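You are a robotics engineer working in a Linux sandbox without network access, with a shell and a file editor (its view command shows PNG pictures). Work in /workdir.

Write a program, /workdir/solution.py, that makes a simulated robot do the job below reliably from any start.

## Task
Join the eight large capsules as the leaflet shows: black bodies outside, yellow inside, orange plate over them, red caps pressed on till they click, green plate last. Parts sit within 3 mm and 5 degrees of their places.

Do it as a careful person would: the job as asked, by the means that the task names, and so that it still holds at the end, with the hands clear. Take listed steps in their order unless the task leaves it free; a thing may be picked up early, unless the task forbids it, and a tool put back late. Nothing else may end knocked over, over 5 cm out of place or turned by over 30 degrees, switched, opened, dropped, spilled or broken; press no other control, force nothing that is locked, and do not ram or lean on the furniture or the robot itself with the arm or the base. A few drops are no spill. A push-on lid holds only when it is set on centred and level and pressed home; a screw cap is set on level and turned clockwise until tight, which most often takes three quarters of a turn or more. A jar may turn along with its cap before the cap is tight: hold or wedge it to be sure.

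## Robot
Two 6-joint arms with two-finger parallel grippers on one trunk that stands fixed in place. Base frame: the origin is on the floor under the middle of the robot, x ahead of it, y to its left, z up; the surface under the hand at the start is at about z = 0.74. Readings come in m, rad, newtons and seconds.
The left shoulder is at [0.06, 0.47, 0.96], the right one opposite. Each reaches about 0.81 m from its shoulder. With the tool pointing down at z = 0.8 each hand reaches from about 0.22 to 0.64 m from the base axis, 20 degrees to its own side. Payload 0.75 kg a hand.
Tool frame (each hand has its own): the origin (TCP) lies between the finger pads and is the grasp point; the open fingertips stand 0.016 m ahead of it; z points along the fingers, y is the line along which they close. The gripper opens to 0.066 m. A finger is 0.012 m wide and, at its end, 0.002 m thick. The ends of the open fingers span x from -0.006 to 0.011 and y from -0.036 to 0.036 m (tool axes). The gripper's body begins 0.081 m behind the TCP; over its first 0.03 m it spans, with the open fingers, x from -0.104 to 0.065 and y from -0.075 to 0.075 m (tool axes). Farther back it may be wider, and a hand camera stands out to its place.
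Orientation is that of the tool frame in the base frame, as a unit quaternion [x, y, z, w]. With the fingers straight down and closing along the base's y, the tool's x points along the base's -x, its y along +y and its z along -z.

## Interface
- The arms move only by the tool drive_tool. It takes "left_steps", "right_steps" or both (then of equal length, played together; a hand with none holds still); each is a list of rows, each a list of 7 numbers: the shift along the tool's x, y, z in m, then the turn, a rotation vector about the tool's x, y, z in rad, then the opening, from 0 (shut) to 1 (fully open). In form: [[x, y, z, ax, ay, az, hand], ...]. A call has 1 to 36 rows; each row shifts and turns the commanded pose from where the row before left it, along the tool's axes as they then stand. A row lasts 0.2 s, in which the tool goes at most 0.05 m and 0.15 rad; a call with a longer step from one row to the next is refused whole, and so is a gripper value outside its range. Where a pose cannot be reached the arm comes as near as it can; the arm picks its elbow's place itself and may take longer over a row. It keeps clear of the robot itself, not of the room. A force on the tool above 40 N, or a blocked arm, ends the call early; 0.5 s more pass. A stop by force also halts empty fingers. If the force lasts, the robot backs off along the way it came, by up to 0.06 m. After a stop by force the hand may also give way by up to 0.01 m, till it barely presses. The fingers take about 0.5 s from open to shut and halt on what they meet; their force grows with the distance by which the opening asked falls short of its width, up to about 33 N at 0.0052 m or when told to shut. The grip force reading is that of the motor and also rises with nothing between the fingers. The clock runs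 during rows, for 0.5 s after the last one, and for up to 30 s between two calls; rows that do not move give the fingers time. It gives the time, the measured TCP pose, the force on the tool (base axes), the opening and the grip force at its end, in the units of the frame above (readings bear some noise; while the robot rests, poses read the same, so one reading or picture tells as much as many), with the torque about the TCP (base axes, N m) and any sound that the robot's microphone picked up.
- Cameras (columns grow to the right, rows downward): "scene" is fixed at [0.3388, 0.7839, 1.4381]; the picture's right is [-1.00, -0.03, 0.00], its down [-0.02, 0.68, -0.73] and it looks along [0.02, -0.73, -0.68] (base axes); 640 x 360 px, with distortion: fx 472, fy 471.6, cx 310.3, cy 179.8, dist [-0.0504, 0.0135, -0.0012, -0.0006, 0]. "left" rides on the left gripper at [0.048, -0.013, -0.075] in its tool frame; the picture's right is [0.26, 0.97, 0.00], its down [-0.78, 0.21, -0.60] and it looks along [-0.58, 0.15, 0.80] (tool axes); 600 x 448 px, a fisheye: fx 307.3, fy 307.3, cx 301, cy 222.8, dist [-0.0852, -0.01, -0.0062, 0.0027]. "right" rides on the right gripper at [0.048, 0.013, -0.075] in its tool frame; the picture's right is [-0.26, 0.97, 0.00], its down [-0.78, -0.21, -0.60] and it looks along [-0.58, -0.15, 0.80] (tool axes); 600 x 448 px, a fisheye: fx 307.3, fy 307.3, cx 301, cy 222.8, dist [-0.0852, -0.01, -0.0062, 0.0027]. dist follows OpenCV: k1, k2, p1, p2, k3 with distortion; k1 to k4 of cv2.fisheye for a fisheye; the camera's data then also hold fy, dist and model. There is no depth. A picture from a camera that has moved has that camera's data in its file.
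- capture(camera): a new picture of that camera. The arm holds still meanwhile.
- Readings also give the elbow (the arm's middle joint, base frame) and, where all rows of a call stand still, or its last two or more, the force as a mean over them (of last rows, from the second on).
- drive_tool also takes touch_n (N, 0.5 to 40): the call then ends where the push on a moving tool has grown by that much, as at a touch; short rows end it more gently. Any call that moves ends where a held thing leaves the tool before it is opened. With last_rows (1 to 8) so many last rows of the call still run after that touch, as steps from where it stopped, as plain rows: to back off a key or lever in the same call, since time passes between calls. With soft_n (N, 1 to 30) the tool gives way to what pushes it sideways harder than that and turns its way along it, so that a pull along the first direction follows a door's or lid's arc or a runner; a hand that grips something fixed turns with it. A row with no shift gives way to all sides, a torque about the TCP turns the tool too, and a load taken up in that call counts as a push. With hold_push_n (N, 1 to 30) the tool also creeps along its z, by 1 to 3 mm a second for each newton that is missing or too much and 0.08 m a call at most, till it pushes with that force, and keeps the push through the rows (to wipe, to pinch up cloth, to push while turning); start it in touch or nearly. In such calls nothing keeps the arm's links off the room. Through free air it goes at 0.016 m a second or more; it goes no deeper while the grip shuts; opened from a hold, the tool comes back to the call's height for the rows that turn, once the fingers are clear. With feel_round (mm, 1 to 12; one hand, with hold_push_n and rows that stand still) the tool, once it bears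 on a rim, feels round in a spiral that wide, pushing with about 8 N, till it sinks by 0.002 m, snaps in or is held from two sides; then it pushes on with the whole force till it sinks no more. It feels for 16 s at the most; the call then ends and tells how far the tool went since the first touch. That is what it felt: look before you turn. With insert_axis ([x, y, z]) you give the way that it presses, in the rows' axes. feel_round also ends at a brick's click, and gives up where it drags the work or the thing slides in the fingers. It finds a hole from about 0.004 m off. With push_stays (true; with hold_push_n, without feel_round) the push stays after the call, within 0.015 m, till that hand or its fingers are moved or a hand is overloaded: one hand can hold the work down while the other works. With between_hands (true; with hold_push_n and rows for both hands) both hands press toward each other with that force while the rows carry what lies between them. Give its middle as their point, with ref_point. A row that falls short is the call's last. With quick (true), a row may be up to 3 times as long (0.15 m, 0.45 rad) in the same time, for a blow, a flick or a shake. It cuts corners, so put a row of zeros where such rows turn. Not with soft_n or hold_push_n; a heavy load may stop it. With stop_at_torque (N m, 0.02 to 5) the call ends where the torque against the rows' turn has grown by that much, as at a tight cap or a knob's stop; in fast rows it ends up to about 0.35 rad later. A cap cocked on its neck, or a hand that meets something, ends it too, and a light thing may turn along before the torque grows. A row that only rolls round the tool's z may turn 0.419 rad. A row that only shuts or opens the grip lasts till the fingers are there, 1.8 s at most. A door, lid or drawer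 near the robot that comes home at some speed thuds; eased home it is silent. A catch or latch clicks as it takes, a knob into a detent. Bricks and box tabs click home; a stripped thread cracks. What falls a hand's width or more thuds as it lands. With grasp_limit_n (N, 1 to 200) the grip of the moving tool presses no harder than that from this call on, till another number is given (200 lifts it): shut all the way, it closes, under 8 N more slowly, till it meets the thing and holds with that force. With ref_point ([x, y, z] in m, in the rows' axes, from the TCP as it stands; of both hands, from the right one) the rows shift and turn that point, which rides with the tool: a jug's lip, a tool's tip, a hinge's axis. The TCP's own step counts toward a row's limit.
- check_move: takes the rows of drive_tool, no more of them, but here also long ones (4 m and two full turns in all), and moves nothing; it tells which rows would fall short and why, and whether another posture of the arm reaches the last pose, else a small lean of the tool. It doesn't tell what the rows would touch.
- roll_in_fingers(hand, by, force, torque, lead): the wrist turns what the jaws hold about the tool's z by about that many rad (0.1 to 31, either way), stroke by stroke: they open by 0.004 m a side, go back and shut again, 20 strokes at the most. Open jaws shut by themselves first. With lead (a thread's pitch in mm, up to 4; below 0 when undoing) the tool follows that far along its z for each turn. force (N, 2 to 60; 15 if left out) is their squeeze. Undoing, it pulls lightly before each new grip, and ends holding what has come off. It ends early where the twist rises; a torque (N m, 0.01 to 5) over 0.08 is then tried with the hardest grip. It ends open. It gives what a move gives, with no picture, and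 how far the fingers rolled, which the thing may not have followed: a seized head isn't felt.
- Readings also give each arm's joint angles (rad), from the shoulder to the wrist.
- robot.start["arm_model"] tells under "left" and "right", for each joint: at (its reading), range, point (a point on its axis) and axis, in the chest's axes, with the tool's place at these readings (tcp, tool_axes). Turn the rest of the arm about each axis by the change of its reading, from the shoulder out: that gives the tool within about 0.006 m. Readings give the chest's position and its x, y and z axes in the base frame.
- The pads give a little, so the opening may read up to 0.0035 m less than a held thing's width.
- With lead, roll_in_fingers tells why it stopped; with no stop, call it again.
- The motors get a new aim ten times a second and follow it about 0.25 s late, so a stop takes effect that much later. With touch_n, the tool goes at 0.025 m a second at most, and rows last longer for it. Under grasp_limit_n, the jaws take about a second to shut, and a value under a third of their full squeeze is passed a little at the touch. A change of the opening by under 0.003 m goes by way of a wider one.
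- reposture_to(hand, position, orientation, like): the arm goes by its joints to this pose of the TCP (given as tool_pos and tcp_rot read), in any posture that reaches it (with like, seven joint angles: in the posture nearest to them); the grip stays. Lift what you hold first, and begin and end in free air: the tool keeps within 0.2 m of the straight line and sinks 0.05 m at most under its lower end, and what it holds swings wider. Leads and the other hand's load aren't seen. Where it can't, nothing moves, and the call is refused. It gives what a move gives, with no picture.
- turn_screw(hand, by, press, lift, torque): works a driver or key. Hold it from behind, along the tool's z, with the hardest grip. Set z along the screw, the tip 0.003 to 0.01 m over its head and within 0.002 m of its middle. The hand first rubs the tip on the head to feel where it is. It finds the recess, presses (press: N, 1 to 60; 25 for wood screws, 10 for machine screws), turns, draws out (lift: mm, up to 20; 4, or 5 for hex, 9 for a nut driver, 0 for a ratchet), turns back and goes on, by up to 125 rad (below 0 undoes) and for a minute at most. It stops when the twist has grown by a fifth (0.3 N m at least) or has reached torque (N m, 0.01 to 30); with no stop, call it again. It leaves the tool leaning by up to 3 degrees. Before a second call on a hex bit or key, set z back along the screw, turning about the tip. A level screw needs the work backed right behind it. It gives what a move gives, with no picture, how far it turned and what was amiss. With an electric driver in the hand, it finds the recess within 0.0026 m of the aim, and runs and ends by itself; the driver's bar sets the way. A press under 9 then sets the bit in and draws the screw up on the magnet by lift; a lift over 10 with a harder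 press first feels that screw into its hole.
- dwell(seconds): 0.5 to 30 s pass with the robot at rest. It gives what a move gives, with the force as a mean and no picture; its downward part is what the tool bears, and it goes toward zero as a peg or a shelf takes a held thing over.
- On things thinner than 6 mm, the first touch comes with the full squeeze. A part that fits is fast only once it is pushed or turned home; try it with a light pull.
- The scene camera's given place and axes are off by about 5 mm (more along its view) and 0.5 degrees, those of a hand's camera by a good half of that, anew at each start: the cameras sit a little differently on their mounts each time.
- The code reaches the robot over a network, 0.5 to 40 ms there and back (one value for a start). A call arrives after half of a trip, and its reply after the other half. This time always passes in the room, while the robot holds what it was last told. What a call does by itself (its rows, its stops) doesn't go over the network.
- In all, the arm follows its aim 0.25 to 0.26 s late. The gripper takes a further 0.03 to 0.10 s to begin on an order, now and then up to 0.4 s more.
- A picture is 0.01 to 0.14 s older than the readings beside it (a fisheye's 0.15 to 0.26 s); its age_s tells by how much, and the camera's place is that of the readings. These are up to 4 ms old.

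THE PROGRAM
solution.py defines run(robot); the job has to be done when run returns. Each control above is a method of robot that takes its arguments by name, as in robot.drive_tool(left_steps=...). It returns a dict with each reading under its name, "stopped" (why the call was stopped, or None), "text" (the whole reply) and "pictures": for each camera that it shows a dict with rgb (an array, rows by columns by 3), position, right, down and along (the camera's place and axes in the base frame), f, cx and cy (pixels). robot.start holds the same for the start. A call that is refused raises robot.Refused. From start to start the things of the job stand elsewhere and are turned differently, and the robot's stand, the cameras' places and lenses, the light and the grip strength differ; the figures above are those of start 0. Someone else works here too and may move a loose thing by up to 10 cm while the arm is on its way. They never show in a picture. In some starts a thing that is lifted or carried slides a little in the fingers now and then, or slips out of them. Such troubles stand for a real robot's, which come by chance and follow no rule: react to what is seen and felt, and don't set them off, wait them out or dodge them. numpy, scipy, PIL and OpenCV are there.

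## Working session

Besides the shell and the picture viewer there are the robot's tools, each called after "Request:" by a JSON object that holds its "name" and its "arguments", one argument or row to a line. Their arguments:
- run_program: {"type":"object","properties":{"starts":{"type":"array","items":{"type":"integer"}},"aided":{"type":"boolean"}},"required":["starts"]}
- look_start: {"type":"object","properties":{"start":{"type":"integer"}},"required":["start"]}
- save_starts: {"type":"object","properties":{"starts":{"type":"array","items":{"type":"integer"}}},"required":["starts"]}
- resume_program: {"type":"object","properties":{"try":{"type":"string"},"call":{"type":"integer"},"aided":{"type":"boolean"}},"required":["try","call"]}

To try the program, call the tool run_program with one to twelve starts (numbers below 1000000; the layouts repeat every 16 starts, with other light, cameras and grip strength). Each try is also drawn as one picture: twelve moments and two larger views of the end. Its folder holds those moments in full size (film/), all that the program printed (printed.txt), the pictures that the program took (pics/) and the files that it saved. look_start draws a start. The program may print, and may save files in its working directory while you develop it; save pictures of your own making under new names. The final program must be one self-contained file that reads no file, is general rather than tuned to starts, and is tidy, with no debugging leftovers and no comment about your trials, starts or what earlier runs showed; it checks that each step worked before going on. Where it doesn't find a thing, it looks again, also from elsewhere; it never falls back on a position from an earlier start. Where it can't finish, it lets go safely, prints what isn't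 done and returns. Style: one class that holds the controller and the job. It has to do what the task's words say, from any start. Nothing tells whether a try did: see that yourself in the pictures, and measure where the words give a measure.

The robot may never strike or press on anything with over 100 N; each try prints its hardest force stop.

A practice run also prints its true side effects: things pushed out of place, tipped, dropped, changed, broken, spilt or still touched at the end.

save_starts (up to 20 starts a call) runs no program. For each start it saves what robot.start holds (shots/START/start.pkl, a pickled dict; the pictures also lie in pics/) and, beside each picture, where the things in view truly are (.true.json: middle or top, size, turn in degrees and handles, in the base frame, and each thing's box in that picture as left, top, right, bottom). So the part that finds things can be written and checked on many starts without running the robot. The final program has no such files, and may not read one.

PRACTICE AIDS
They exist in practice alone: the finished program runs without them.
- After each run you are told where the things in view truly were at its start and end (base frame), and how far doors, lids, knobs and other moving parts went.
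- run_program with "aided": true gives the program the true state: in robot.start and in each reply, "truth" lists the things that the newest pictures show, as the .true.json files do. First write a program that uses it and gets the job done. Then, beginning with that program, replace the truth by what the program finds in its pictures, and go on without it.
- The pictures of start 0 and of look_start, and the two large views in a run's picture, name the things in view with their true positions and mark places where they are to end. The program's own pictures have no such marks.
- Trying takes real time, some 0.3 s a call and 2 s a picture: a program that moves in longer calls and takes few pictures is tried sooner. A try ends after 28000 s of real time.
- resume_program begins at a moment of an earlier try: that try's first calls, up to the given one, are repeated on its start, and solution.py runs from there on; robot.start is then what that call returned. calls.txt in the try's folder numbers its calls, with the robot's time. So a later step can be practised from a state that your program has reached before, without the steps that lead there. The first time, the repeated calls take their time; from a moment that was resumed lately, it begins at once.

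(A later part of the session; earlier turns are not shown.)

View /workdir/v/a.png

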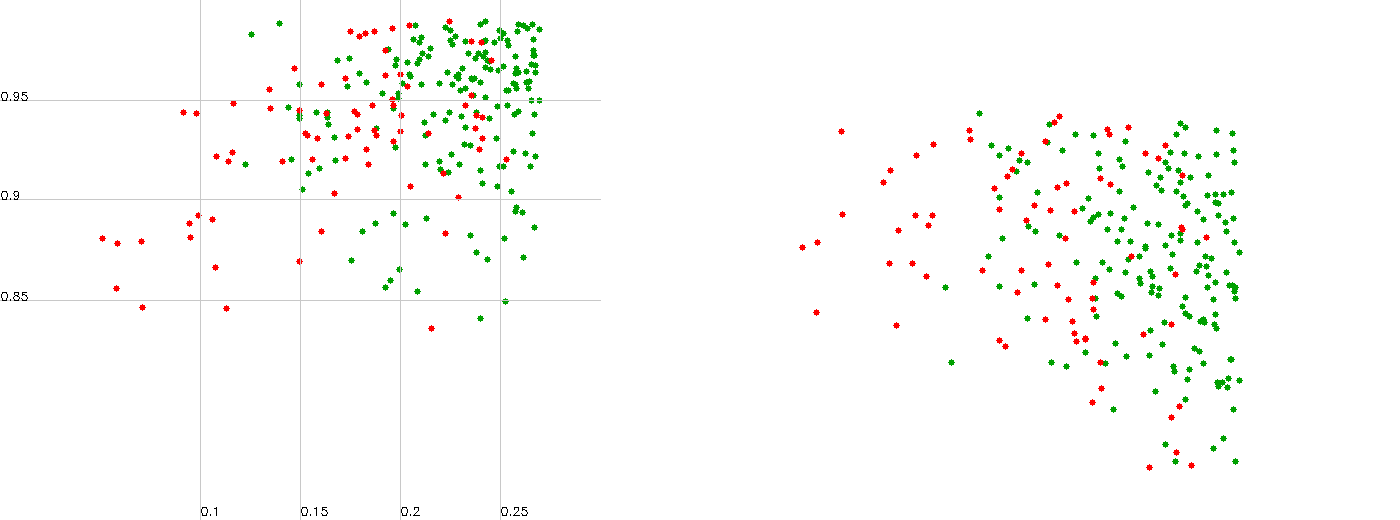

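```bash
cd /workdir; wc -l src/*.py; ls runs | tail -30; cat solution.py | head -20
```

```text
  130 src/a_geometry.py
  210 src/b_vision.py
  107 src/c_kit.py
   91 src/d_room.py
  245 src/e_parts.py
  144 src/f_robot.py
  101 src/g_motion.py
  159 src/h_plan.py
  172 src/i_find.py
  159 src/j_handle.py
  100 src/k_job.py
 1618 total
017_start0
018_start14
019_start14
020_start0
021_start0
022_start12
022_start13
022_start5
023_start12
024_start10
024_start13
024_start14
024_start3
024_start4
024_start5
025_start14
025_start5
027_start17
027_start18
027_start19
027_start21
027_start23
027_start25
027_start26
027_start27
027_start28
027_start29
027_start30
027_start31
028_start15
import sys; sys.path.insert(0,'/workdir/dev')
from sol import *
import pickle,re
def run(robot):
    job=CapsuleJob(robot); arm=job.arms[1]; job.park(job.arms[0]); log=open('exp.log','w')
    job.follow(arm,[arm.joints+(np.array([1.31,.3,1.98,-1.61,.93,2.44])-arm.joints)*k/30 for k in range(1,31)])
    rng=np.random.default_rng(0); out=[]
    while len(out)<330:
        tool=pose([rng.uniform(.22,.42),rng.uniform(-.45,.2),rng.uniform(.745,.83)],hand_turn(rng.uniform(-np.pi,np.pi),rng.uniform(-1.15,1.15)))
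        j=solve_joints(arm.shoulder,tool); w=tool[:3,3]-.2*tool[:3,2]
        if not joint_room(j)>0.1 or w[0]>.27 or w[2]>.99: continue
        step=inverse(arm.aim)@tool
        try: r=robot.check_move(right_steps=[[*step[:3,3].tolist(),*vector_of(step[:3,:3]).tolist(),1.0]])
        except robot.Refused as e: print('refused',e,file=log); continue
        out.append((tool,j,r['text']))
    pickle.dump(out,open('probe.pkl','wb'))
    for j2,j4,j6 in ((.54,-1.61,2.44),(.7,-1.7,2.59),(.78,-1.75,2.65),(.54,-1.61,2.44)):
        g=np.array([1.31,j2,1.95,j4,.94,j6]); job.follow(arm,[arm.joints+(g-arm.joints)*k/6 for k in range(1,7)],learn=0)
        print((arm.joints-g).round(3),[l for l in job.reply['text'].split('\n') if not re.match(r'\w+( \w+)?: [\[\d]',l)],[k for k in job.reply if k[:4] not in ('left','righ')],file=log)
```

```bash
cd /workdir; cat src/a_geometry.py src/c_kit.py src/f_robot.py
```

```text
"""Joins eight capsules in the plate fixture, as the leaflet shows.

All places are in the fixture's frame: its origin is on the floor under the middle of the base plate, x points
away from the robot and y along the plate. The arms' readings are some degrees off, so each hand camera keeps
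measuring its own pose from the fixture's edges, and a filter learns each arm's errors from that.
"""
import re
from types import SimpleNamespace

import cv2
import numpy as np
from scipy.spatial.transform import Rotation

# ---------------------------------------------------------------------------------------------- geometry

UP = np.array([0.0, 0.0, 1.0])


def spin(axis, angle):
    """Rotation matrices about a coordinate axis."""
    turn = np.zeros(np.shape(angle) + (3, 3))
    i, j = (axis + 1) % 3, (axis + 2) % 3
    turn[..., axis, axis] = 1
    turn[..., i, i] = turn[..., j, j] = np.cos(angle)
    turn[..., j, i] = np.sin(angle)
    turn[..., i, j] = -np.sin(angle)
    return turn


def pose(place=(0, 0, 0), turn=np.eye(3)):
    place = np.asarray(place, float)
    out = np.zeros(np.broadcast_shapes(place.shape[:-1], turn.shape[:-2]) + (4, 4))
    out[..., :3, :3], out[..., :3, 3], out[..., 3, 3] = turn, place, 1
    return out


def inverse(frame):
    back = frame[..., :3, :3].swapaxes(-1, -2)
    return pose(-(back @ frame[..., :3, 3:])[..., 0], back)


def apply(frame, points):
    """Points given in a frame, in that frame's parent."""
    points = np.asarray(points, float)
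    shift = frame[..., :3, 3] if points.ndim == 1 else frame[..., None, :3, 3]
    return (frame[..., :3, :3] @ points.T).swapaxes(-1, -min(points.ndim, 2)) + shift


def turn_of(vector):
    return Rotation.from_rotvec(vector).as_matrix()


def vector_of(turn):
    return Rotation.from_matrix(turn).as_rotvec()


def twist(step, pivot=(0, 0, 0)):
    """The motion that turns by step[3:] about the pivot and shifts by step[:3]."""
    turn = turn_of(step[3:])
    return pose(step[:3] + pivot - turn @ pivot, turn)


def difference(start, end):
    """Shift and turn from one pose to another, in their parent's axes."""
    return np.r_[end[:3, 3] - start[:3, 3], vector_of(end[:3, :3] @ start[:3, :3].T)]


def shifted(frame, shift):
    return pose(frame[..., :3, 3] + shift, frame[..., :3, :3])


def unit(vector):
    return vector / (np.linalg.norm(vector, axis=-1, keepdims=True) + 1e-12)


def hand_turn(heading, pitch):
    """Fingers down, closing level; a positive pitch tips them toward the heading and brings the camera low."""
    return spin(2, heading) @ spin(1, np.pi - pitch)


# ---------------------------------------------------------------------------------------------- the arms

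UPPER_ARM = np.array([0.05955, 0.0, 0.3])
FOREARM, WRIST_TO_TCP = 0.3, 0.1997
JOINT_LOW = np.array([-2.6, -1.7, 0.42, -2.2, 0.16, -2.9])
JOINT_HIGH = np.array([2.6, 1.24, 2.95, 2.2, 2.1, 2.9])
FRICTION = np.array([4.5, 13.0, 9.0, 4.5, 5.5, 5.5]) * 1e-3      # how far each joint trails its aim, rad
LEAST_TURN = np.array([0.4, 0.6, 0.8, 1.5, 1.0, 4.0]) * 1e-3      # a joint is left alone for less than this, rad
FULL_GAP = 0.066


def chain(shoulder, joints):
    """The tool's pose, a point on each joint's axis, and the axes."""
    turns = [spin(2, joints[0])]
    for axis, angle in ((1, joints[1]), (1, joints[2] - np.pi / 2), (0, joints[3]), (1, joints[4]), (0, joints[5])):
        turns.append(turns[-1] @ spin(axis, angle))
    elbow = shoulder + turns[1] @ UPPER_ARM
    wrist = elbow + turns[2][:, 0] * FOREARM
    tool = pose(wrist + turns[5][:, 0] * WRIST_TO_TCP, turns[5] @ spin(1, np.pi / 2))
    axes = [turn[:, axis] for turn, axis in zip(turns, (2, 1, 1, 0, 1, 0))]
    return tool, np.array([shoulder, shoulder, elbow, wrist, wrist, wrist]), np.array(axes)


def jacobian(shoulder, joints):
    tool, points, axes = chain(shoulder, joints)
    return np.c_[np.cross(axes, tool[:3, 3] - points), axes].T


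def solve_joints(shoulder, tool):
    """Elbow-up joint angles for tool poses; NaN beyond the arm's length."""
    wrist = tool[..., :3, 3] - tool[..., :3, 2] * WRIST_TO_TCP - shoulder
    span, upper = np.linalg.norm(wrist, axis=-1), np.linalg.norm(UPPER_ARM)
    crank = np.arctan2(UPPER_ARM[0], UPPER_ARM[2])
    with np.errstate(invalid="ignore"):
        at_shoulder = np.arccos((upper ** 2 + span ** 2 - FOREARM ** 2) / (2 * upper * span))
        at_elbow = np.arccos((upper ** 2 + FOREARM ** 2 - span ** 2) / (2 * upper * FOREARM))
    waist = np.arctan2(wrist[..., 1], wrist[..., 0])
    lift = np.arccos(wrist[..., 2] / span) - at_shoulder - crank
    bend = np.pi - at_elbow + crank
    forearm = spin(2, waist) @ spin(1, lift + bend - np.pi / 2)
    rest = forearm.swapaxes(-1, -2) @ tool[..., :3, :3] @ spin(1, -np.pi / 2)
    return np.stack([waist, lift, bend, np.arctan2(rest[..., 1, 0], -rest[..., 2, 0]),
                     np.arccos(np.clip(rest[..., 0, 0], -1, 1)), np.arctan2(rest[..., 0, 1], rest[..., 0, 2])], -1)


def joint_room(joints):
    """How far the joints are from the nearest limit, in rad; negative when out of reach."""
    return np.nan_to_num(np.minimum(joints - JOINT_LOW, JOINT_HIGH - joints).min(-1), nan=-1.0)


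# ---------------------------------------------------------------------------------------------- the kit

TABLE, BOARD, RACK_TOP, PEG_TOP, STEEL_TOP, BASE_TOP, PIN_TOP = 0.74, 0.752, 0.766, 0.759, 0.764, 0.778, 0.814
BUILT_TOP, TABLE_EDGE = 0.805, -0.24
BOARD_MIDDLE, BOARD_HALF = np.array([-0.035, 0.0]), np.array([0.1593, 0.3145])
PLATE_HALF, STEEL_HALF, RACK_HALF = np.array([0.029, 0.098]), np.array([0.045, 0.11]), np.array([0.015, 0.0762])
HOLES = np.array([(x, y) for x in (0.014, -0.014) for y in (-0.054, -0.018, 0.018, 0.054)])
PINS = np.array([(0, -0.084), (0, 0.084)])
RACKS = np.array([(-0.02, 0.22), (-0.11, 0.22)])
RACK_HOLES = np.array([(x, y + step) for x, y in RACKS for step in (-0.06, -0.02, 0.02, 0.06)])
PEGS = RACK_HOLES * [1, -1]
PLATE_RESTS = np.array([(-0.125, 0.0), (0.09, -0.213)])
RESTS = np.array([(x, y + step) for x, y in PLATE_RESTS for step in (-0.036, 0.036)])
REST_HALF, REST_TOP = np.array([0.024, 0.005]), 0.764
PAD = np.array([0.0036, 0.0, 0.0095])          # the point between the fingertips that holds a thing, tool frame
TIP = np.array([0.0036, 0.0, 0.0151])
HEADINGS = np.arange(48) * np.pi / 24


def corners(middle, half, heading=0.0):
    signs = np.array([(-1, -1), (1, -1), (1, 1), (-1, 1)])
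    return signs * half @ spin(2, heading)[:2, :2].T + np.asarray(middle)[:2]


def ring_edges(centres, height, radius, kind, hole=True, count=12):
    angles = (np.arange(count) + 0.5) * 2 * np.pi / count
    spokes = np.c_[np.cos(angles), np.sin(angles), 0 * angles]
    return np.vstack([np.c_[spokes * radius + [x, y, height], -spokes if hole else spokes, np.full(count, kind)]
                      for x, y in centres])


def box_edges(centre, height, half, kind, step=0.008):
    rows = []
    for axis in (0, 1):
        across, along, length = np.eye(3)[axis], np.eye(3)[1 - axis], half[1 - axis] - 0.004
        for side in (-1, 1):
            rows += [np.r_[np.r_[centre, height] + side * half[axis] * across + t * along, side * across, kind]
                     for t in np.linspace(-length, length, int(2 * length / step) + 2)]
    return np.array(rows)


def plate_edges(height, kind, hole, pin_hole):
    return np.vstack([box_edges((0, 0), height, PLATE_HALF, kind), ring_edges(HOLES, height, hole, kind),
                      ring_edges(PINS, height, pin_hole, kind, count=8)])


LANDMARKS = np.vstack([box_edges(BOARD_MIDDLE, BOARD, BOARD_HALF, TINT, 0.012),
                       *(box_edges(rack, RACK_TOP, RACK_HALF, WOOD) for rack in RACKS),
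                       ring_edges(RACK_HOLES, RACK_TOP, 0.0074, WALL), ring_edges(PEGS, PEG_TOP, 0.0061, WOOD, False),
                       box_edges((0, 0), STEEL_TOP, STEEL_HALF, SHADE), box_edges((0, 0), BASE_TOP, PLATE_HALF, GREEN),
                       ring_edges(HOLES, BASE_TOP, 0.0076, GREEN, count=16)])


def way_to_hold(turns, holds, costs, width, gap):
    """A thing's poses in the hand when the pads, turned like that, are at these points of it, and the fingers' gaps."""
    return SimpleNamespace(grips=inverse(pose(holds - turns @ PAD, turns)).reshape(-1, 4, 4), costs=np.repeat(costs, len(turns)),
                           width=width, gap=gap, release=min(width + 0.007, FULL_GAP))


def solid(profile, hold, tilts, mouth=None):
    """A part that is round about its z, held at that height and at rest at these tilts.

    The profile lists height over its middle and radius, in mm.
    """
    profile = np.array(profile) / 1e3
    radius, rings = profile[:, 1].max(), [ring_edges([(0, 0)], *ring, 0, False, 24) for ring in profile]
    normals = [ring[:, 3:6] * rise - UP * flare for ring, (rise, flare) in zip(rings, unit(np.gradient(profile, axis=0)))]
    normals[0], normals[-1] = normals[0] * 0 - UP, normals[-1] * 0 + UP
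    turns, shallow = hand_turn(0, np.arange(72) * np.pi / 36), np.array([0, 0.002])[:, None, None]
    across = way_to_hold(turns, hold * UP - shallow * turns[:, :, 2], [0, 0.3], 2 * radius, 2 * radius + 0.02)
    return SimpleNamespace(hull=np.vstack(rings)[:, :3], normals=np.vstack(normals), half=profile[-1, 0], radius=radius,
                           tilts=tilts, mouth=mouth, tips=-profile[-1:, :1] * UP, spins=spin(2, HEADINGS), ways=[across])


def plate(half, kind, hole):
    """A plate of that half thickness; it is held across or, far from the robot, between a hole and its end."""
    def pad_heights(turns, depth):
        return half - depth - (np.array([(-0.0048, 0, 0.0056), (0.0049, 0, 0.0056)]) @ turns[:, 2].T).min(0)

    turns, along = hand_turn(np.pi / 2, np.arange(-12, 13) * np.pi / 36), np.arange(-4, 5) * 0.012
    holds = along[:, None, None] * np.eye(3)[1] + pad_heights(turns, min(2 * half, half + 0.004))[:, None] * UP
    across = way_to_hold(turns, holds, 300 * along ** 2, 2 * PLATE_HALF[0], FULL_GAP)
    turns, ends = hand_turn(0, np.arange(-6, 7) * np.pi / 36), corners((0, 0), np.array([HOLES[0, 0], 0.079]))
    holds = np.c_[ends, np.zeros(4)][:, None] + pad_heights(turns, 0.006)[:, None] * UP
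    by_end = way_to_hold(turns, holds, [3] * 4, 0.038, 0.046)
    rim = box_edges((0, 0), 0, PLATE_HALF, 0)[:, :3]
    return SimpleNamespace(hull=np.vstack([rim + half * UP, rim - half * UP]), half=half, spins=spin(2, np.array([0, np.pi])),
                           edges=plate_edges(half, kind, hole, 0.00445), tips=np.c_[PINS, [-half] * 2], ways=[across, by_end])


BODY = solid([(-17, 1.8), (-16.2, 3.8), (-14.5, 5.7), (-12.3, 6.7), (-10, 7), (16.9, 7), (16.95, 7), (17, 7)],
             0.009, (0, np.pi / 2))
CAP = solid([(-10.2, 8.4), (-10.1, 8.4), (2.5, 8.4), (4.5, 8.1), (6.5, 7.2), (8.2, 5.7), (9.5, 3.6), (10.2, 1)],
            0.001, (0, 2.04, 2.67, np.pi), ring_edges([(0, 0)], -0.0102, 0.0078, 0)[:, :3])
PARTS = {"yellow": BODY, "black": BODY, "red": CAP}
PLATES = {"orange": plate(0.003, ORANGE, 0.00785), "green": plate(0.0065, GREEN, 0.0087)}
SHAPES = {**PARTS, **PLATES}

# The leaflet's steps: what goes where, and from how far above its seat it is guided.
STEPS = [*(("yellow", np.r_[HOLES[k], 0.781], 0.014) for k in (1, 2, 5, 6)),
         *(("black", np.r_[HOLES[k], 0.781], 0.014) for k in (0, 3, 4, 7)),
         ("orange", 0.781 * UP, 0.036),
         *(("red", np.r_[hole, 0.7945], 0.014) for hole in HOLES),
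         ("green", 0.7905 * UP, 0.030)]
COVERED = {"orange": ("yellow", "black"), "green": ("red",)}


# ---------------------------------------------------------------------------------------------- the job

# Spreads of an arm's errors: joint offsets, place of its foot, tool offset, and a part that varies with posture.
ERROR_SPREAD = np.r_[0.015, 0.015, 0.02, 0.04, 0.04, 0.04, 0.012, 0.012, 0.003,
                     [0.001] * 3, [0.004] * 3, [0.0009] * 3, [0.002] * 3]
LOCAL = slice(15, 21)


# Room wanted round the hand, and what a pose costs that has less.
MARGINS = ((0.0, np.inf), (0.002, 2.5), (0.004, 0.7), (0.008, 0.25))
# Places to look at on each arm's side when searching the table.
LOOKOUTS = ((-0.06, 0.08), (-0.06, 0.22), (0.03, 0.15), (0.06, 0.36), (-0.12, 0.38), (-0.16, 0.12), (0.1, 0.04))
# Offsets to try in turn when a thing does not enter its seat.
NUDGES = np.array([(0, 0), (0, 0), (1, 0), (-1, 0), (0, 1), (0, -1), (1.6, 1.6), (-1.6, -1.6), (1.6, -1.6), (-1.6, 1.6)]) * 1.2e-3
SPARE_ATTEMPTS = 24


class CapsuleJob:
    """Controls both arms and does the job. A step that does not work raises RuntimeError and is tried anew."""

    def __init__(self, robot):
        self.robot = robot
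        self.reply = robot.start
        self.base = pose()
        self.arms = [self.new_arm(side) for side in ("left", "right")]
        self.working = None
        self.clicks = 0
        self.random = np.random.default_rng(0)
        self.things = []
        self.seated = {}
        self.last_place = np.zeros(3)
        self.unfound = dict.fromkeys(SHAPES, 0)
        self.evidence = {kind: np.zeros(TABLE_GRID.shape[:2], np.float32) for kind in PLATES}
        self.ground = np.full(MAP_SHAPE, PIN_TOP, np.float32)
        self.floor = floor_levels()

    # ------------------------------------------------------------------------------------------ where an arm is

    def new_arm(self, side):
        model, mirror = self.reply["arm_model"][side], self.reply["arm_model"][side]["axis"][0][2]
        arm = SimpleNamespace(side=side, shoulder=np.add(self.reply["chest position"], model["point"][1]),
                              signs=np.array([mirror, 1, 1, mirror, 1, mirror]), opening=1.0, held=None,
                              errors=np.zeros(len(ERROR_SPREAD)), doubt=np.diag(ERROR_SPREAD ** 2),
                              sag=np.array([0, -0.01, 0, 0, 0, 0]), whites=[], measured=0)
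        arm.joints = self.read_joints(arm)
        arm.aim, arm.order = chain(arm.shoulder, arm.joints)[0], arm.joints - arm.sag
        arm.mount = inverse(arm.aim) @ prepare(self.reply["pictures"][side]).camera
        arm.mount_doubt = np.diag([0.004] * 3 + [0.006] * 3) ** 2
        return arm

    def read_joints(self, arm):
        """The joint readings, refined by the finer reading of the tool's place."""
        joints = np.delete(self.reply[arm.side + "_joint angles"], 2) * arm.signs
        slopes = jacobian(arm.shoulder, joints)[:3]
        miss = self.reply[arm.side + "_tool_pos"] - chain(arm.shoulder, joints)[0][:3, 3]
        return joints + slopes.T @ np.linalg.solve(slopes @ slopes.T + 0.02 * np.eye(3), miss)

    def tool(self, arm, joints=None, errors=None):
        """Where the tool truly is at these joint readings."""
        joints, errors = arm.joints if joints is None else joints, arm.errors if errors is None else errors
        tool = self.base @ chain(arm.shoulder, joints + errors[:6])[0] @ twist(errors[9:15])
        return pose(tool[:3, 3] + errors[6:9] + errors[15:18], turn_of(errors[18:]) @ tool[:3, :3])

    def joints_for(self, arm, tool):
        """The joint readings at which the tool is truly at these poses."""
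        errors = arm.errors
        tool = pose(tool[..., :3, 3] - errors[6:9] - errors[15:18], turn_of(-errors[18:]) @ tool[..., :3, :3])
        return solve_joints(arm.shoulder, inverse(self.base) @ tool @ inverse(twist(errors[9:15]))) - errors[:6]

    def note_joints(self, arm):
        """Takes over the newest readings; what was learnt about the old posture fades."""
        joints = self.read_joints(arm)
        keep = np.ones(len(ERROR_SPREAD))
        keep[LOCAL] = np.exp(-np.linalg.norm(joints - arm.joints) / 0.8)
        arm.joints, arm.errors = joints, arm.errors * keep
        arm.doubt = arm.doubt * np.outer(keep, keep) + np.diag((1 - keep ** 2) * ERROR_SPREAD ** 2)

    def hear(self, reply):
        self.clicks += bool(re.search(r"heard:.*(snap|click)", reply["text"]))
        return reply

    def take_picture(self, camera):
        return prepare(self.hear(self.robot.capture(camera=camera))["pictures"][camera])

    def hand_picture(self, arm):
        """A picture of the hand's camera with the fingers masked off."""
        picture, slices = self.take_picture(arm.side), finger_slices(self.reply[arm.side + "_finger_gap"])
        pieces = [np.vstack(pair) * [1, side, 1] for pair in zip(slices, slices[1:]) for side in (1, -1)]
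        picture.free &= ~covered(picture.free.shape, [contour(project(picture, apply(inverse(arm.mount), piece))) for piece in pieces], 2)
        return picture

    def look(self, arm):
        """A picture of the hand's camera, whose true pose is measured on the fixture's edges."""
        picture = self.hand_picture(arm)
        camera = picture.camera = self.tool(arm) @ arm.mount
        slopes = np.array([difference(camera, self.tool(arm, errors=arm.errors + step) @ arm.mount) / 1e-5
                           for step in 1e-5 * np.eye(len(arm.errors))]).T
        spread = np.linalg.cholesky(slopes @ arm.doubt @ slopes.T)
        bare = without(picture, self.things + self.carried(arm))
        found = search(bare, inverse(camera), rim_outline(LANDMARKS), spread, camera[:3, 3])
        if found.score >= 12 and found.share > 0.2:
            measured = inverse(twist(found.step, camera[:3, 3])) @ camera
            gain = arm.doubt @ np.linalg.solve(spread, slopes).T
            for _ in range(3):
                miss = difference(self.tool(arm) @ arm.mount, measured)
                arm.errors = arm.errors + gain @ np.linalg.solve(spread, miss)
            arm.doubt = arm.doubt - gain @ (np.eye(6) - np.linalg.inv(found.information)) @ gain.T
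        picture.camera = bare.camera = self.tool(arm) @ arm.mount
        if picture.camera[2, 3] > BOARD + 0.2:
            arm.whites += board_colour(bare)
        add_colour_maps(picture, arm.whites)
        return picture

    def carried(self, arm):
        """What the hand holds, as a list, with its pose brought up to date."""
        if arm.held:
            arm.held.pose = self.tool(arm) @ arm.in_hand
        return [arm.held] if arm.held else []

    def measure_mount(self, arm, picture):
        """Measures where the camera sits from the fingers in its picture."""
        spread, pivot = np.linalg.cholesky(arm.mount_doubt), arm.mount[:3, 3]
        found = best_fit(picture, inverse(arm.mount), finger_outline(arm.opening * FULL_GAP), spread, pivot,
                         lattice(*[(-1.5, 0, 1.5)] * 3, 0, 0, 0), blurs=(6, 4, 2.5, 1.5, 1, 0.8, 0.6), noise=0.6)
        if found.share > 0.65:
            arm.measured += 1
            arm.mount = inverse(twist(found.step, pivot)) @ arm.mount
            arm.mount_doubt = spread @ np.linalg.inv(found.information) @ spread.T

    def place_fixture(self, picture, tilt):
        """Searches the table for the fixture in a picture whose camera may be off by about that tilt."""
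        outline = rim_outline(np.vstack([LANDMARKS, PLATES["orange"].edges + np.r_[PLATE_RESTS[0], REST_TOP + 0.003, [0] * 4]]))
        spread, pivot = np.diag([0.03, 0.03, 0.012, tilt, tilt, 0.08]), STEEL_TOP * UP
        guesses = [pose((x, y, 0)) for x in np.arange(0.38, 0.67, 0.07) for y in np.arange(-0.21, 0.22, 0.07)]
        results = [search(picture, inverse(picture.camera) @ guess, outline, spread, pivot, 1500) for guess in guesses]
        found, guess = max(zip(results, guesses), key=lambda pair: pair[0].score)
        if found.share < 0.22 or found.score < 100:
            return False
        fixture = guess @ twist(found.step, pivot)
        middle = apply(fixture, pivot)
        self.base = inverse(pose(middle * [1, 1, 0], spin(2, np.arctan2(fixture[1, 0], fixture[0, 0]))))
        picture.camera = inverse(fixture) @ picture.camera
        return True
```

```bash
cd /workdir; cat src/g_motion.py src/j_handle.py
```

```text
    # ------------------------------------------------------------------------------------------ moving an arm

    def drive(self, arm, orders, opening=None, **options):
        """Sends the motors' aim through these joint angles, a row each or more; True if nothing stopped it."""
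        arm.opening = arm.opening if opening is None else opening
        rows = []
        for order in orders:
            goal = chain(arm.shoulder, order + arm.sag)[0]
            step = difference(arm.aim, goal)
            count = int(max(np.linalg.norm(step[:3]) / 0.047, np.linalg.norm(step[3:]) / 0.14)) + 1
            for left in range(count, 0, -1):
                step = inverse(arm.aim) @ goal
                row = np.round(np.r_[step[:3, 3], vector_of(step[:3, :3])] / left, 4)
                arm.aim = arm.aim @ twist(row)
                rows.append([*row.tolist(), float(arm.opening)])
        arm.order = orders[-1]
        for first in range(0, len(rows), 36):
            self.reply = self.hear(self.robot.drive_tool(**{arm.side + "_steps": rows[first:first + 36]}, **options))
            self.note_joints(arm)
            if self.reply["stopped"]:
                arm.aim, arm.order = chain(arm.shoulder, arm.joints)[0], arm.joints - arm.sag
                return False
        return True

    def follow(self, arm, path, opening=None, rest=2, learn=0.5, ease=True):
        """Moves along a path of joint readings; each joint's aim leads by its friction, and eases off at the end."""
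        orders, before, lead = [], arm.joints, np.zeros(6)
        for joints in path:
            moving = np.abs(joints - before) > LEAST_TURN
            lead = np.where(moving, np.sign(joints - before) * FRICTION, lead)
            before = np.where(moving, joints, before)
            orders.append(joints + lead)
        if not self.drive(arm, orders + orders[-1:] * rest + [path[-1]] * ease, opening):
            raise RuntimeError(f"the {arm.side} arm was stopped: {self.reply['stopped']}")
        change = learn * np.clip(path[-1] - arm.joints, -0.02, 0.02)
        arm.sag, arm.order = arm.sag + change, arm.order - change

    def line(self, arm, tool, stride=0.012, **options):
        """Moves the tool straight to a pose."""
        start = self.tool(arm)
        step = difference(start, tool)
        count = int(max(np.linalg.norm(step[:3]), np.linalg.norm(step[3:]) * 0.2) / stride) + 1
        path = self.joints_for(arm, np.array([twist(step * k / count, start[:3, 3]) @ start for k in range(1, count + 1)]))
        if joint_room(path).min() < -0.03:
            raise RuntimeError(f"the {arm.side} arm does not reach there")
        self.follow(arm, path, **options)

    def settle(self, arm, tool, points, within, axis=UP):
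        """Corrects the tool's pose till these points of it lie near the lines, along an axis, on which they should be."""
        for slack in np.linspace(1, 2, 9):
            miss = apply(self.tool(arm), points) - apply(tool, points)
            aside = np.linalg.norm(miss - miss[:, 2:] * axis / axis[2], axis=1).max()
            if aside < within * slack and np.abs(miss[:, 2]).max() < 0.002 * slack and np.linalg.norm(difference(self.tool(arm), tool)[3:]) < 0.02 * slack:
                return
            self.line(arm, tool)

    def swung(self, arm, joints, rise):
        """The joint angles after the shoulder alone has raised the tool by that much."""
        return joints + np.eye(6)[1] * rise / jacobian(arm.shoulder, joints)[2, 1]

    def above(self, arm, tool):
        """The pose over a tool pose from which the arm can travel."""
        wanted = np.clip(0.012 - clearance(self.skyline(), tool, self.carried_points(arm)), 0, 0.08)
        tools = shifted(tool, np.linspace(wanted, 0, 9)[:, None] * UP)
        return tools[np.argmax(joint_room(self.joints_for(arm, tools)) > -0.02)]

    def rise(self, arm):
        self.line(arm, self.above(arm, self.tool(arm)))

    def travel(self, arm, tool, gap=None):
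        """Swings the arm by its joints to a pose in free air, lifting it over whatever is in the way."""
        start, goal = arm.joints, self.joints_for(arm, tool)
        if joint_room(goal) < -0.03:
            raise RuntimeError(f"the {arm.side} arm does not reach there")
        heights, points = self.skyline(), self.carried_points(arm)
        count = int(np.abs((goal - start) / [0.07, 0.07, 0.08, 0.11, 0.1, 0.13]).max()) + 3
        share = np.arange(1, count + 1)[:, None] / count
        ends = clearance(heights, np.array([self.tool(arm), tool]), points)
        wanted = np.minimum(0.018, np.minimum(ends[0] + share * 0.1, ends[1] + (1 - share) * 0.1))[:, 0] - 0.001
        for lift in np.arange(0, 0.6, 0.03):
            path = start + (goal - start) * share - lift * np.sqrt(np.sin(np.pi * share).clip(0)) * np.eye(6)[1]
            if (clearance(heights, np.array([self.tool(arm, joints) for joints in path]), points) >= wanted).all():
                break
        else:
            raise RuntimeError(f"the {arm.side} arm has no free way")
        opening = None if gap is None else gap / FULL_GAP
        self.follow(arm, np.vstack([path[:-1], path[-2] * 0.3 + goal * 0.7, goal]), opening, learn=0.3)

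    def grip(self, arm, gap, rest=1, **options):
        """Sets the fingers' gap with the arm at rest."""
        self.drive(arm, [arm.order] * rest, min(gap / FULL_GAP, 1), **options)

    def park(self, arm):
        self.travel(arm, self.tool(arm, np.array([0.8 * np.sign(arm.shoulder[1]), -0.48, 2.24, 0, 1.4, 0])))

    def use(self, arm):
        """Only one arm is over the table at a time."""
        if self.working not in (None, arm.side):
            self.park(next(other for other in self.arms if other is not arm))
        self.working = arm.side

    # ------------------------------------------------------------------------------------------ handling

    def pick(self, thing, move):
        arm, shape, way = move.arm, thing.shape, move.way
        thing.pose = move.start
        self.use(arm)
        self.travel(arm, self.above(arm, thing.pose @ inverse(move.grip)), way.gap)
        self.confirm(arm, thing)
        if thing.kind in PLATES:
            self.line(arm, shifted(thing.pose, (0.008 + 2 * shape.half) * UP) @ inverse(move.grip))
            self.settle(arm, shifted(thing.pose, (0.008 + 2 * shape.half) * UP) @ inverse(move.grip), PAD[None], 0.001)
        self.line(arm, thing.pose @ inverse(move.grip))
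        self.confirm(arm, thing)
        self.settle(arm, thing.pose @ inverse(move.grip), PAD[None], 0.001)
        self.grip(arm, way.width + 0.004)
        self.grip(arm, 0, 6, grasp_limit_n=5)
        self.grip(arm, 0, 3, grasp_limit_n=200)
        self.forget(thing)
        if abs(self.reply[arm.side + "_finger_gap"] - way.width + 0.001) > 0.004:
            raise RuntimeError(f"the fingers did not take the {thing.kind} part properly")
        self.evidence.get(thing.kind, np.zeros(0)).fill(0)
        arm.held, arm.way, arm.in_hand = thing, way, inverse(self.tool(arm)) @ thing.pose
        arm.in_hand[1, 3] = move.grip[1, 3]
        self.rise(arm)

    def check_grip(self, arm):
        """Makes sure that the fingers are as far apart as the held thing is wide."""
        thing, gap = arm.held, self.reply[arm.side + "_finger_gap"]
        if gap < arm.way.width - 0.005:
            arm.held, self.last_place = None, self.tool(arm)[:3, 3]
            raise RuntimeError(f"the {thing.kind} part is not in the {arm.side} hand")

    def measure_hold(self, arm):
        """Measures anew how the held thing sits between the fingers."""
        self.check_grip(arm)
        picture = self.look(arm)
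        thing = self.carried(arm)[0]
        if thing.kind in PLATES:
            self.fit_plate(picture, thing, [0.001, 0.003, 0.003, 0.05, 0.02, 0.02])
        else:
            thing.pose = fit_held(picture, thing.kind, thing.pose)
        arm.in_hand = inverse(self.tool(arm)) @ thing.pose

    def line_up(self, arm, rim, within):
        """Holds the thing a little over a rim, on the arc along which the shoulder alone will take it down."""
        def over_rim():
            return self.tool(arm, self.swung(arm, self.joints_for(arm, rim @ inverse(arm.in_hand)), 0.006))

        self.measure_hold(arm)
        self.line(arm, over_rim())
        self.measure_hold(arm)
        self.settle(arm, over_rim(), apply(arm.in_hand, arm.held.shape.tips), within, jacobian(arm.shoulder, arm.joints)[:3, 1])

    def lower(self, arm, place, depth, beyond):
        """Lowers the held thing to its place, or that far beyond, till it clicks or bears on something.

        It passes the rim by the shoulder alone, which cannot stray sideways. Gives the height that is left.
        """
        def height():
            return self.carried(arm)[0].pose[2, 3] - place[2, 3]

        clicks, aim = self.clicks, height()
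        while aim > -beyond and self.clicks == clicks:
            aim = max(aim - (0.004 if aim > 0.004 else 0.002), -beyond)
            if height() > depth - 0.003 > 0:
                self.follow(arm, [self.swung(arm, arm.joints, aim - height())], learn=0, ease=False)
            else:
                self.line(arm, shifted(place, aim * UP) @ inverse(arm.in_hand), stride=0.004, learn=0, ease=False)
            self.check_grip(arm)
            if self.reply[arm.side + "_wrist_force"][2] > (20 if aim < 0 else 7) or height() - max(aim, 0) > 0.008:
                break
        return height()

    def insert(self, arm, place, depth, clicks):
        """Tries to bring the held thing home, easing off where it binds, till there have been so many clicks in all."""
        self.line_up(arm, shifted(place, (depth - 0.001) * UP), 0.0005 if depth else 0.002)
        for _ in range(3):
            left = self.lower(arm, place, depth, 0.008 * (self.clicks < clicks))
            if left < 0.005 and self.clicks >= clicks:
                return True
            entered = left < depth - 0.004
            self.line(arm, shifted(self.tool(arm), (0.004 if entered else 0.007) * UP))
            if not entered:
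                return False
        if arm.held.shape is not CAP:
            return True
        self.line(arm, shifted(place, (depth + 0.005) * UP) @ inverse(arm.in_hand))
        return False

    def put(self, arm, move):
        """Sets the held thing down at the best of the move's places and lets go; a cap on its seat has to click."""
        self.measure_hold(arm)
        thing = arm.held
        tools, margins = move.places @ inverse(arm.in_hand), self.margins()
        costs = move.extras + np.minimum(*(self.pose_costs(arm, shifted(tools, lift * UP), margins, arm.way.release) + 500 * lift
                                           for lift in (0, 0.003)))
        if not np.isfinite(costs.min()):
            raise RuntimeError(f"the {thing.kind} part sits badly in the hand")
        place, clicks = move.places[costs.argmin()], self.clicks + (move.final and thing.shape is CAP)
        self.travel(arm, self.above(arm, place @ inverse(arm.in_hand)))
        if not any(self.insert(arm, shifted(place, np.r_[nudge, 0]), move.depth, clicks) for nudge in NUDGES):
            raise RuntimeError(f"the {thing.kind} part does not go into its place")
        self.let_go(arm, place)

    def press_down(self, plate):
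        """Presses with shut fingertips on the higher end of a plate that is stuck on the pins."""
        spot = max(apply(plate.pose, [(0, y, plate.shape.half) for y in (-0.036, 0.036)]), key=lambda point: point[2])
        turns = hand_turn(HEADINGS[:, None], np.linspace(-0.6, 0.4, 6)).reshape(-1, 3, 3)
        tools, margins = pose(spot + 0.006 * UP - turns @ TIP, turns), self.margins(plate)
        costs = np.array([self.pose_costs(arm, tools, margins, 0) + 0.5 * (arm.side != self.working) for arm in self.arms])
        arm, tool = self.arms[costs.min(1).argmin()], tools[costs.min(0).argmin()]
        self.use(arm)
        self.travel(arm, self.above(arm, tool), 0)
        self.look(arm)
        self.line(arm, tool)
        self.settle(arm, tool, TIP[None], 0.002)
        for depth in np.arange(0.004, 0.017, 0.002):
            self.line(arm, shifted(tool, -depth * UP), learn=0, ease=False)
            if self.reply[arm.side + "_wrist_force"][2] > 12:
                break
        self.rise(arm)

    def let_go(self, arm, place):
        thing = arm.held
        self.drive(arm, [arm.joints])
        self.grip(arm, arm.way.release, 3)
        arm.held, thing.pose, thing.doubt = None, place, 0.9
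        self.things.append(thing)
        self.rise(arm)

    def set_aside(self, arm):
        """Puts what the hand holds down at a station."""
        stations = self.stations(arm.held)
        if not stations:
            raise RuntimeError(f"there is no free place for the {arm.held.kind} part")
        places = np.vstack([pose(spot, arm.held.shape.spins) for spot, _ in stations])
        self.put(arm, SimpleNamespace(places=places, extras=0.0, depth=stations[0][1], final=False))

    def set_down(self, arm):
        """Lets go of the held thing just as it is, low over the free spot that is easiest to reach."""
        spots = np.array([spot for spot, _ in self.free_spots(arm.held)] + [self.carried(arm)[0].pose[:3, 3]])
        tools = pose(spots, spin(2, HEADINGS)[:, None] @ arm.held.pose[:3, :3]).reshape(-1, 4, 4) @ inverse(arm.in_hand)
        tools = shifted(tools, (0.002 - clearance(widened(self.heights(), 0.002), tools, self.carried_points(arm)))[:, None] * UP)
        costs = tools[:, 2, 3] + np.maximum(0.1 - joint_room(self.joints_for(arm, tools)), 0)
        self.travel(arm, self.above(arm, tools[costs.argmin()]))
        self.line(arm, tools[costs.argmin()])
        self.let_go(arm, self.carried(arm)[0].pose)

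    def recover(self):
        """Empties the working hand and takes it up into free air."""
        for arm in (arm for arm in self.arms if arm.side == self.working):
            if arm.held:
                self.attempt(self.check_grip, arm)
            if not arm.held and arm.opening == 0:
                self.attempt(self.grip, arm, self.reply[arm.side + "_finger_gap"] + 0.01, 3)
            any(self.attempt(self.rise, arm) for _ in range(2))
            for way_out in (self.set_aside, self.set_down, lambda arm: self.let_go(arm, self.carried(arm)[0].pose)):
                if arm.held and not self.attempt(way_out, arm):
                    self.attempt(self.rise, arm)
```

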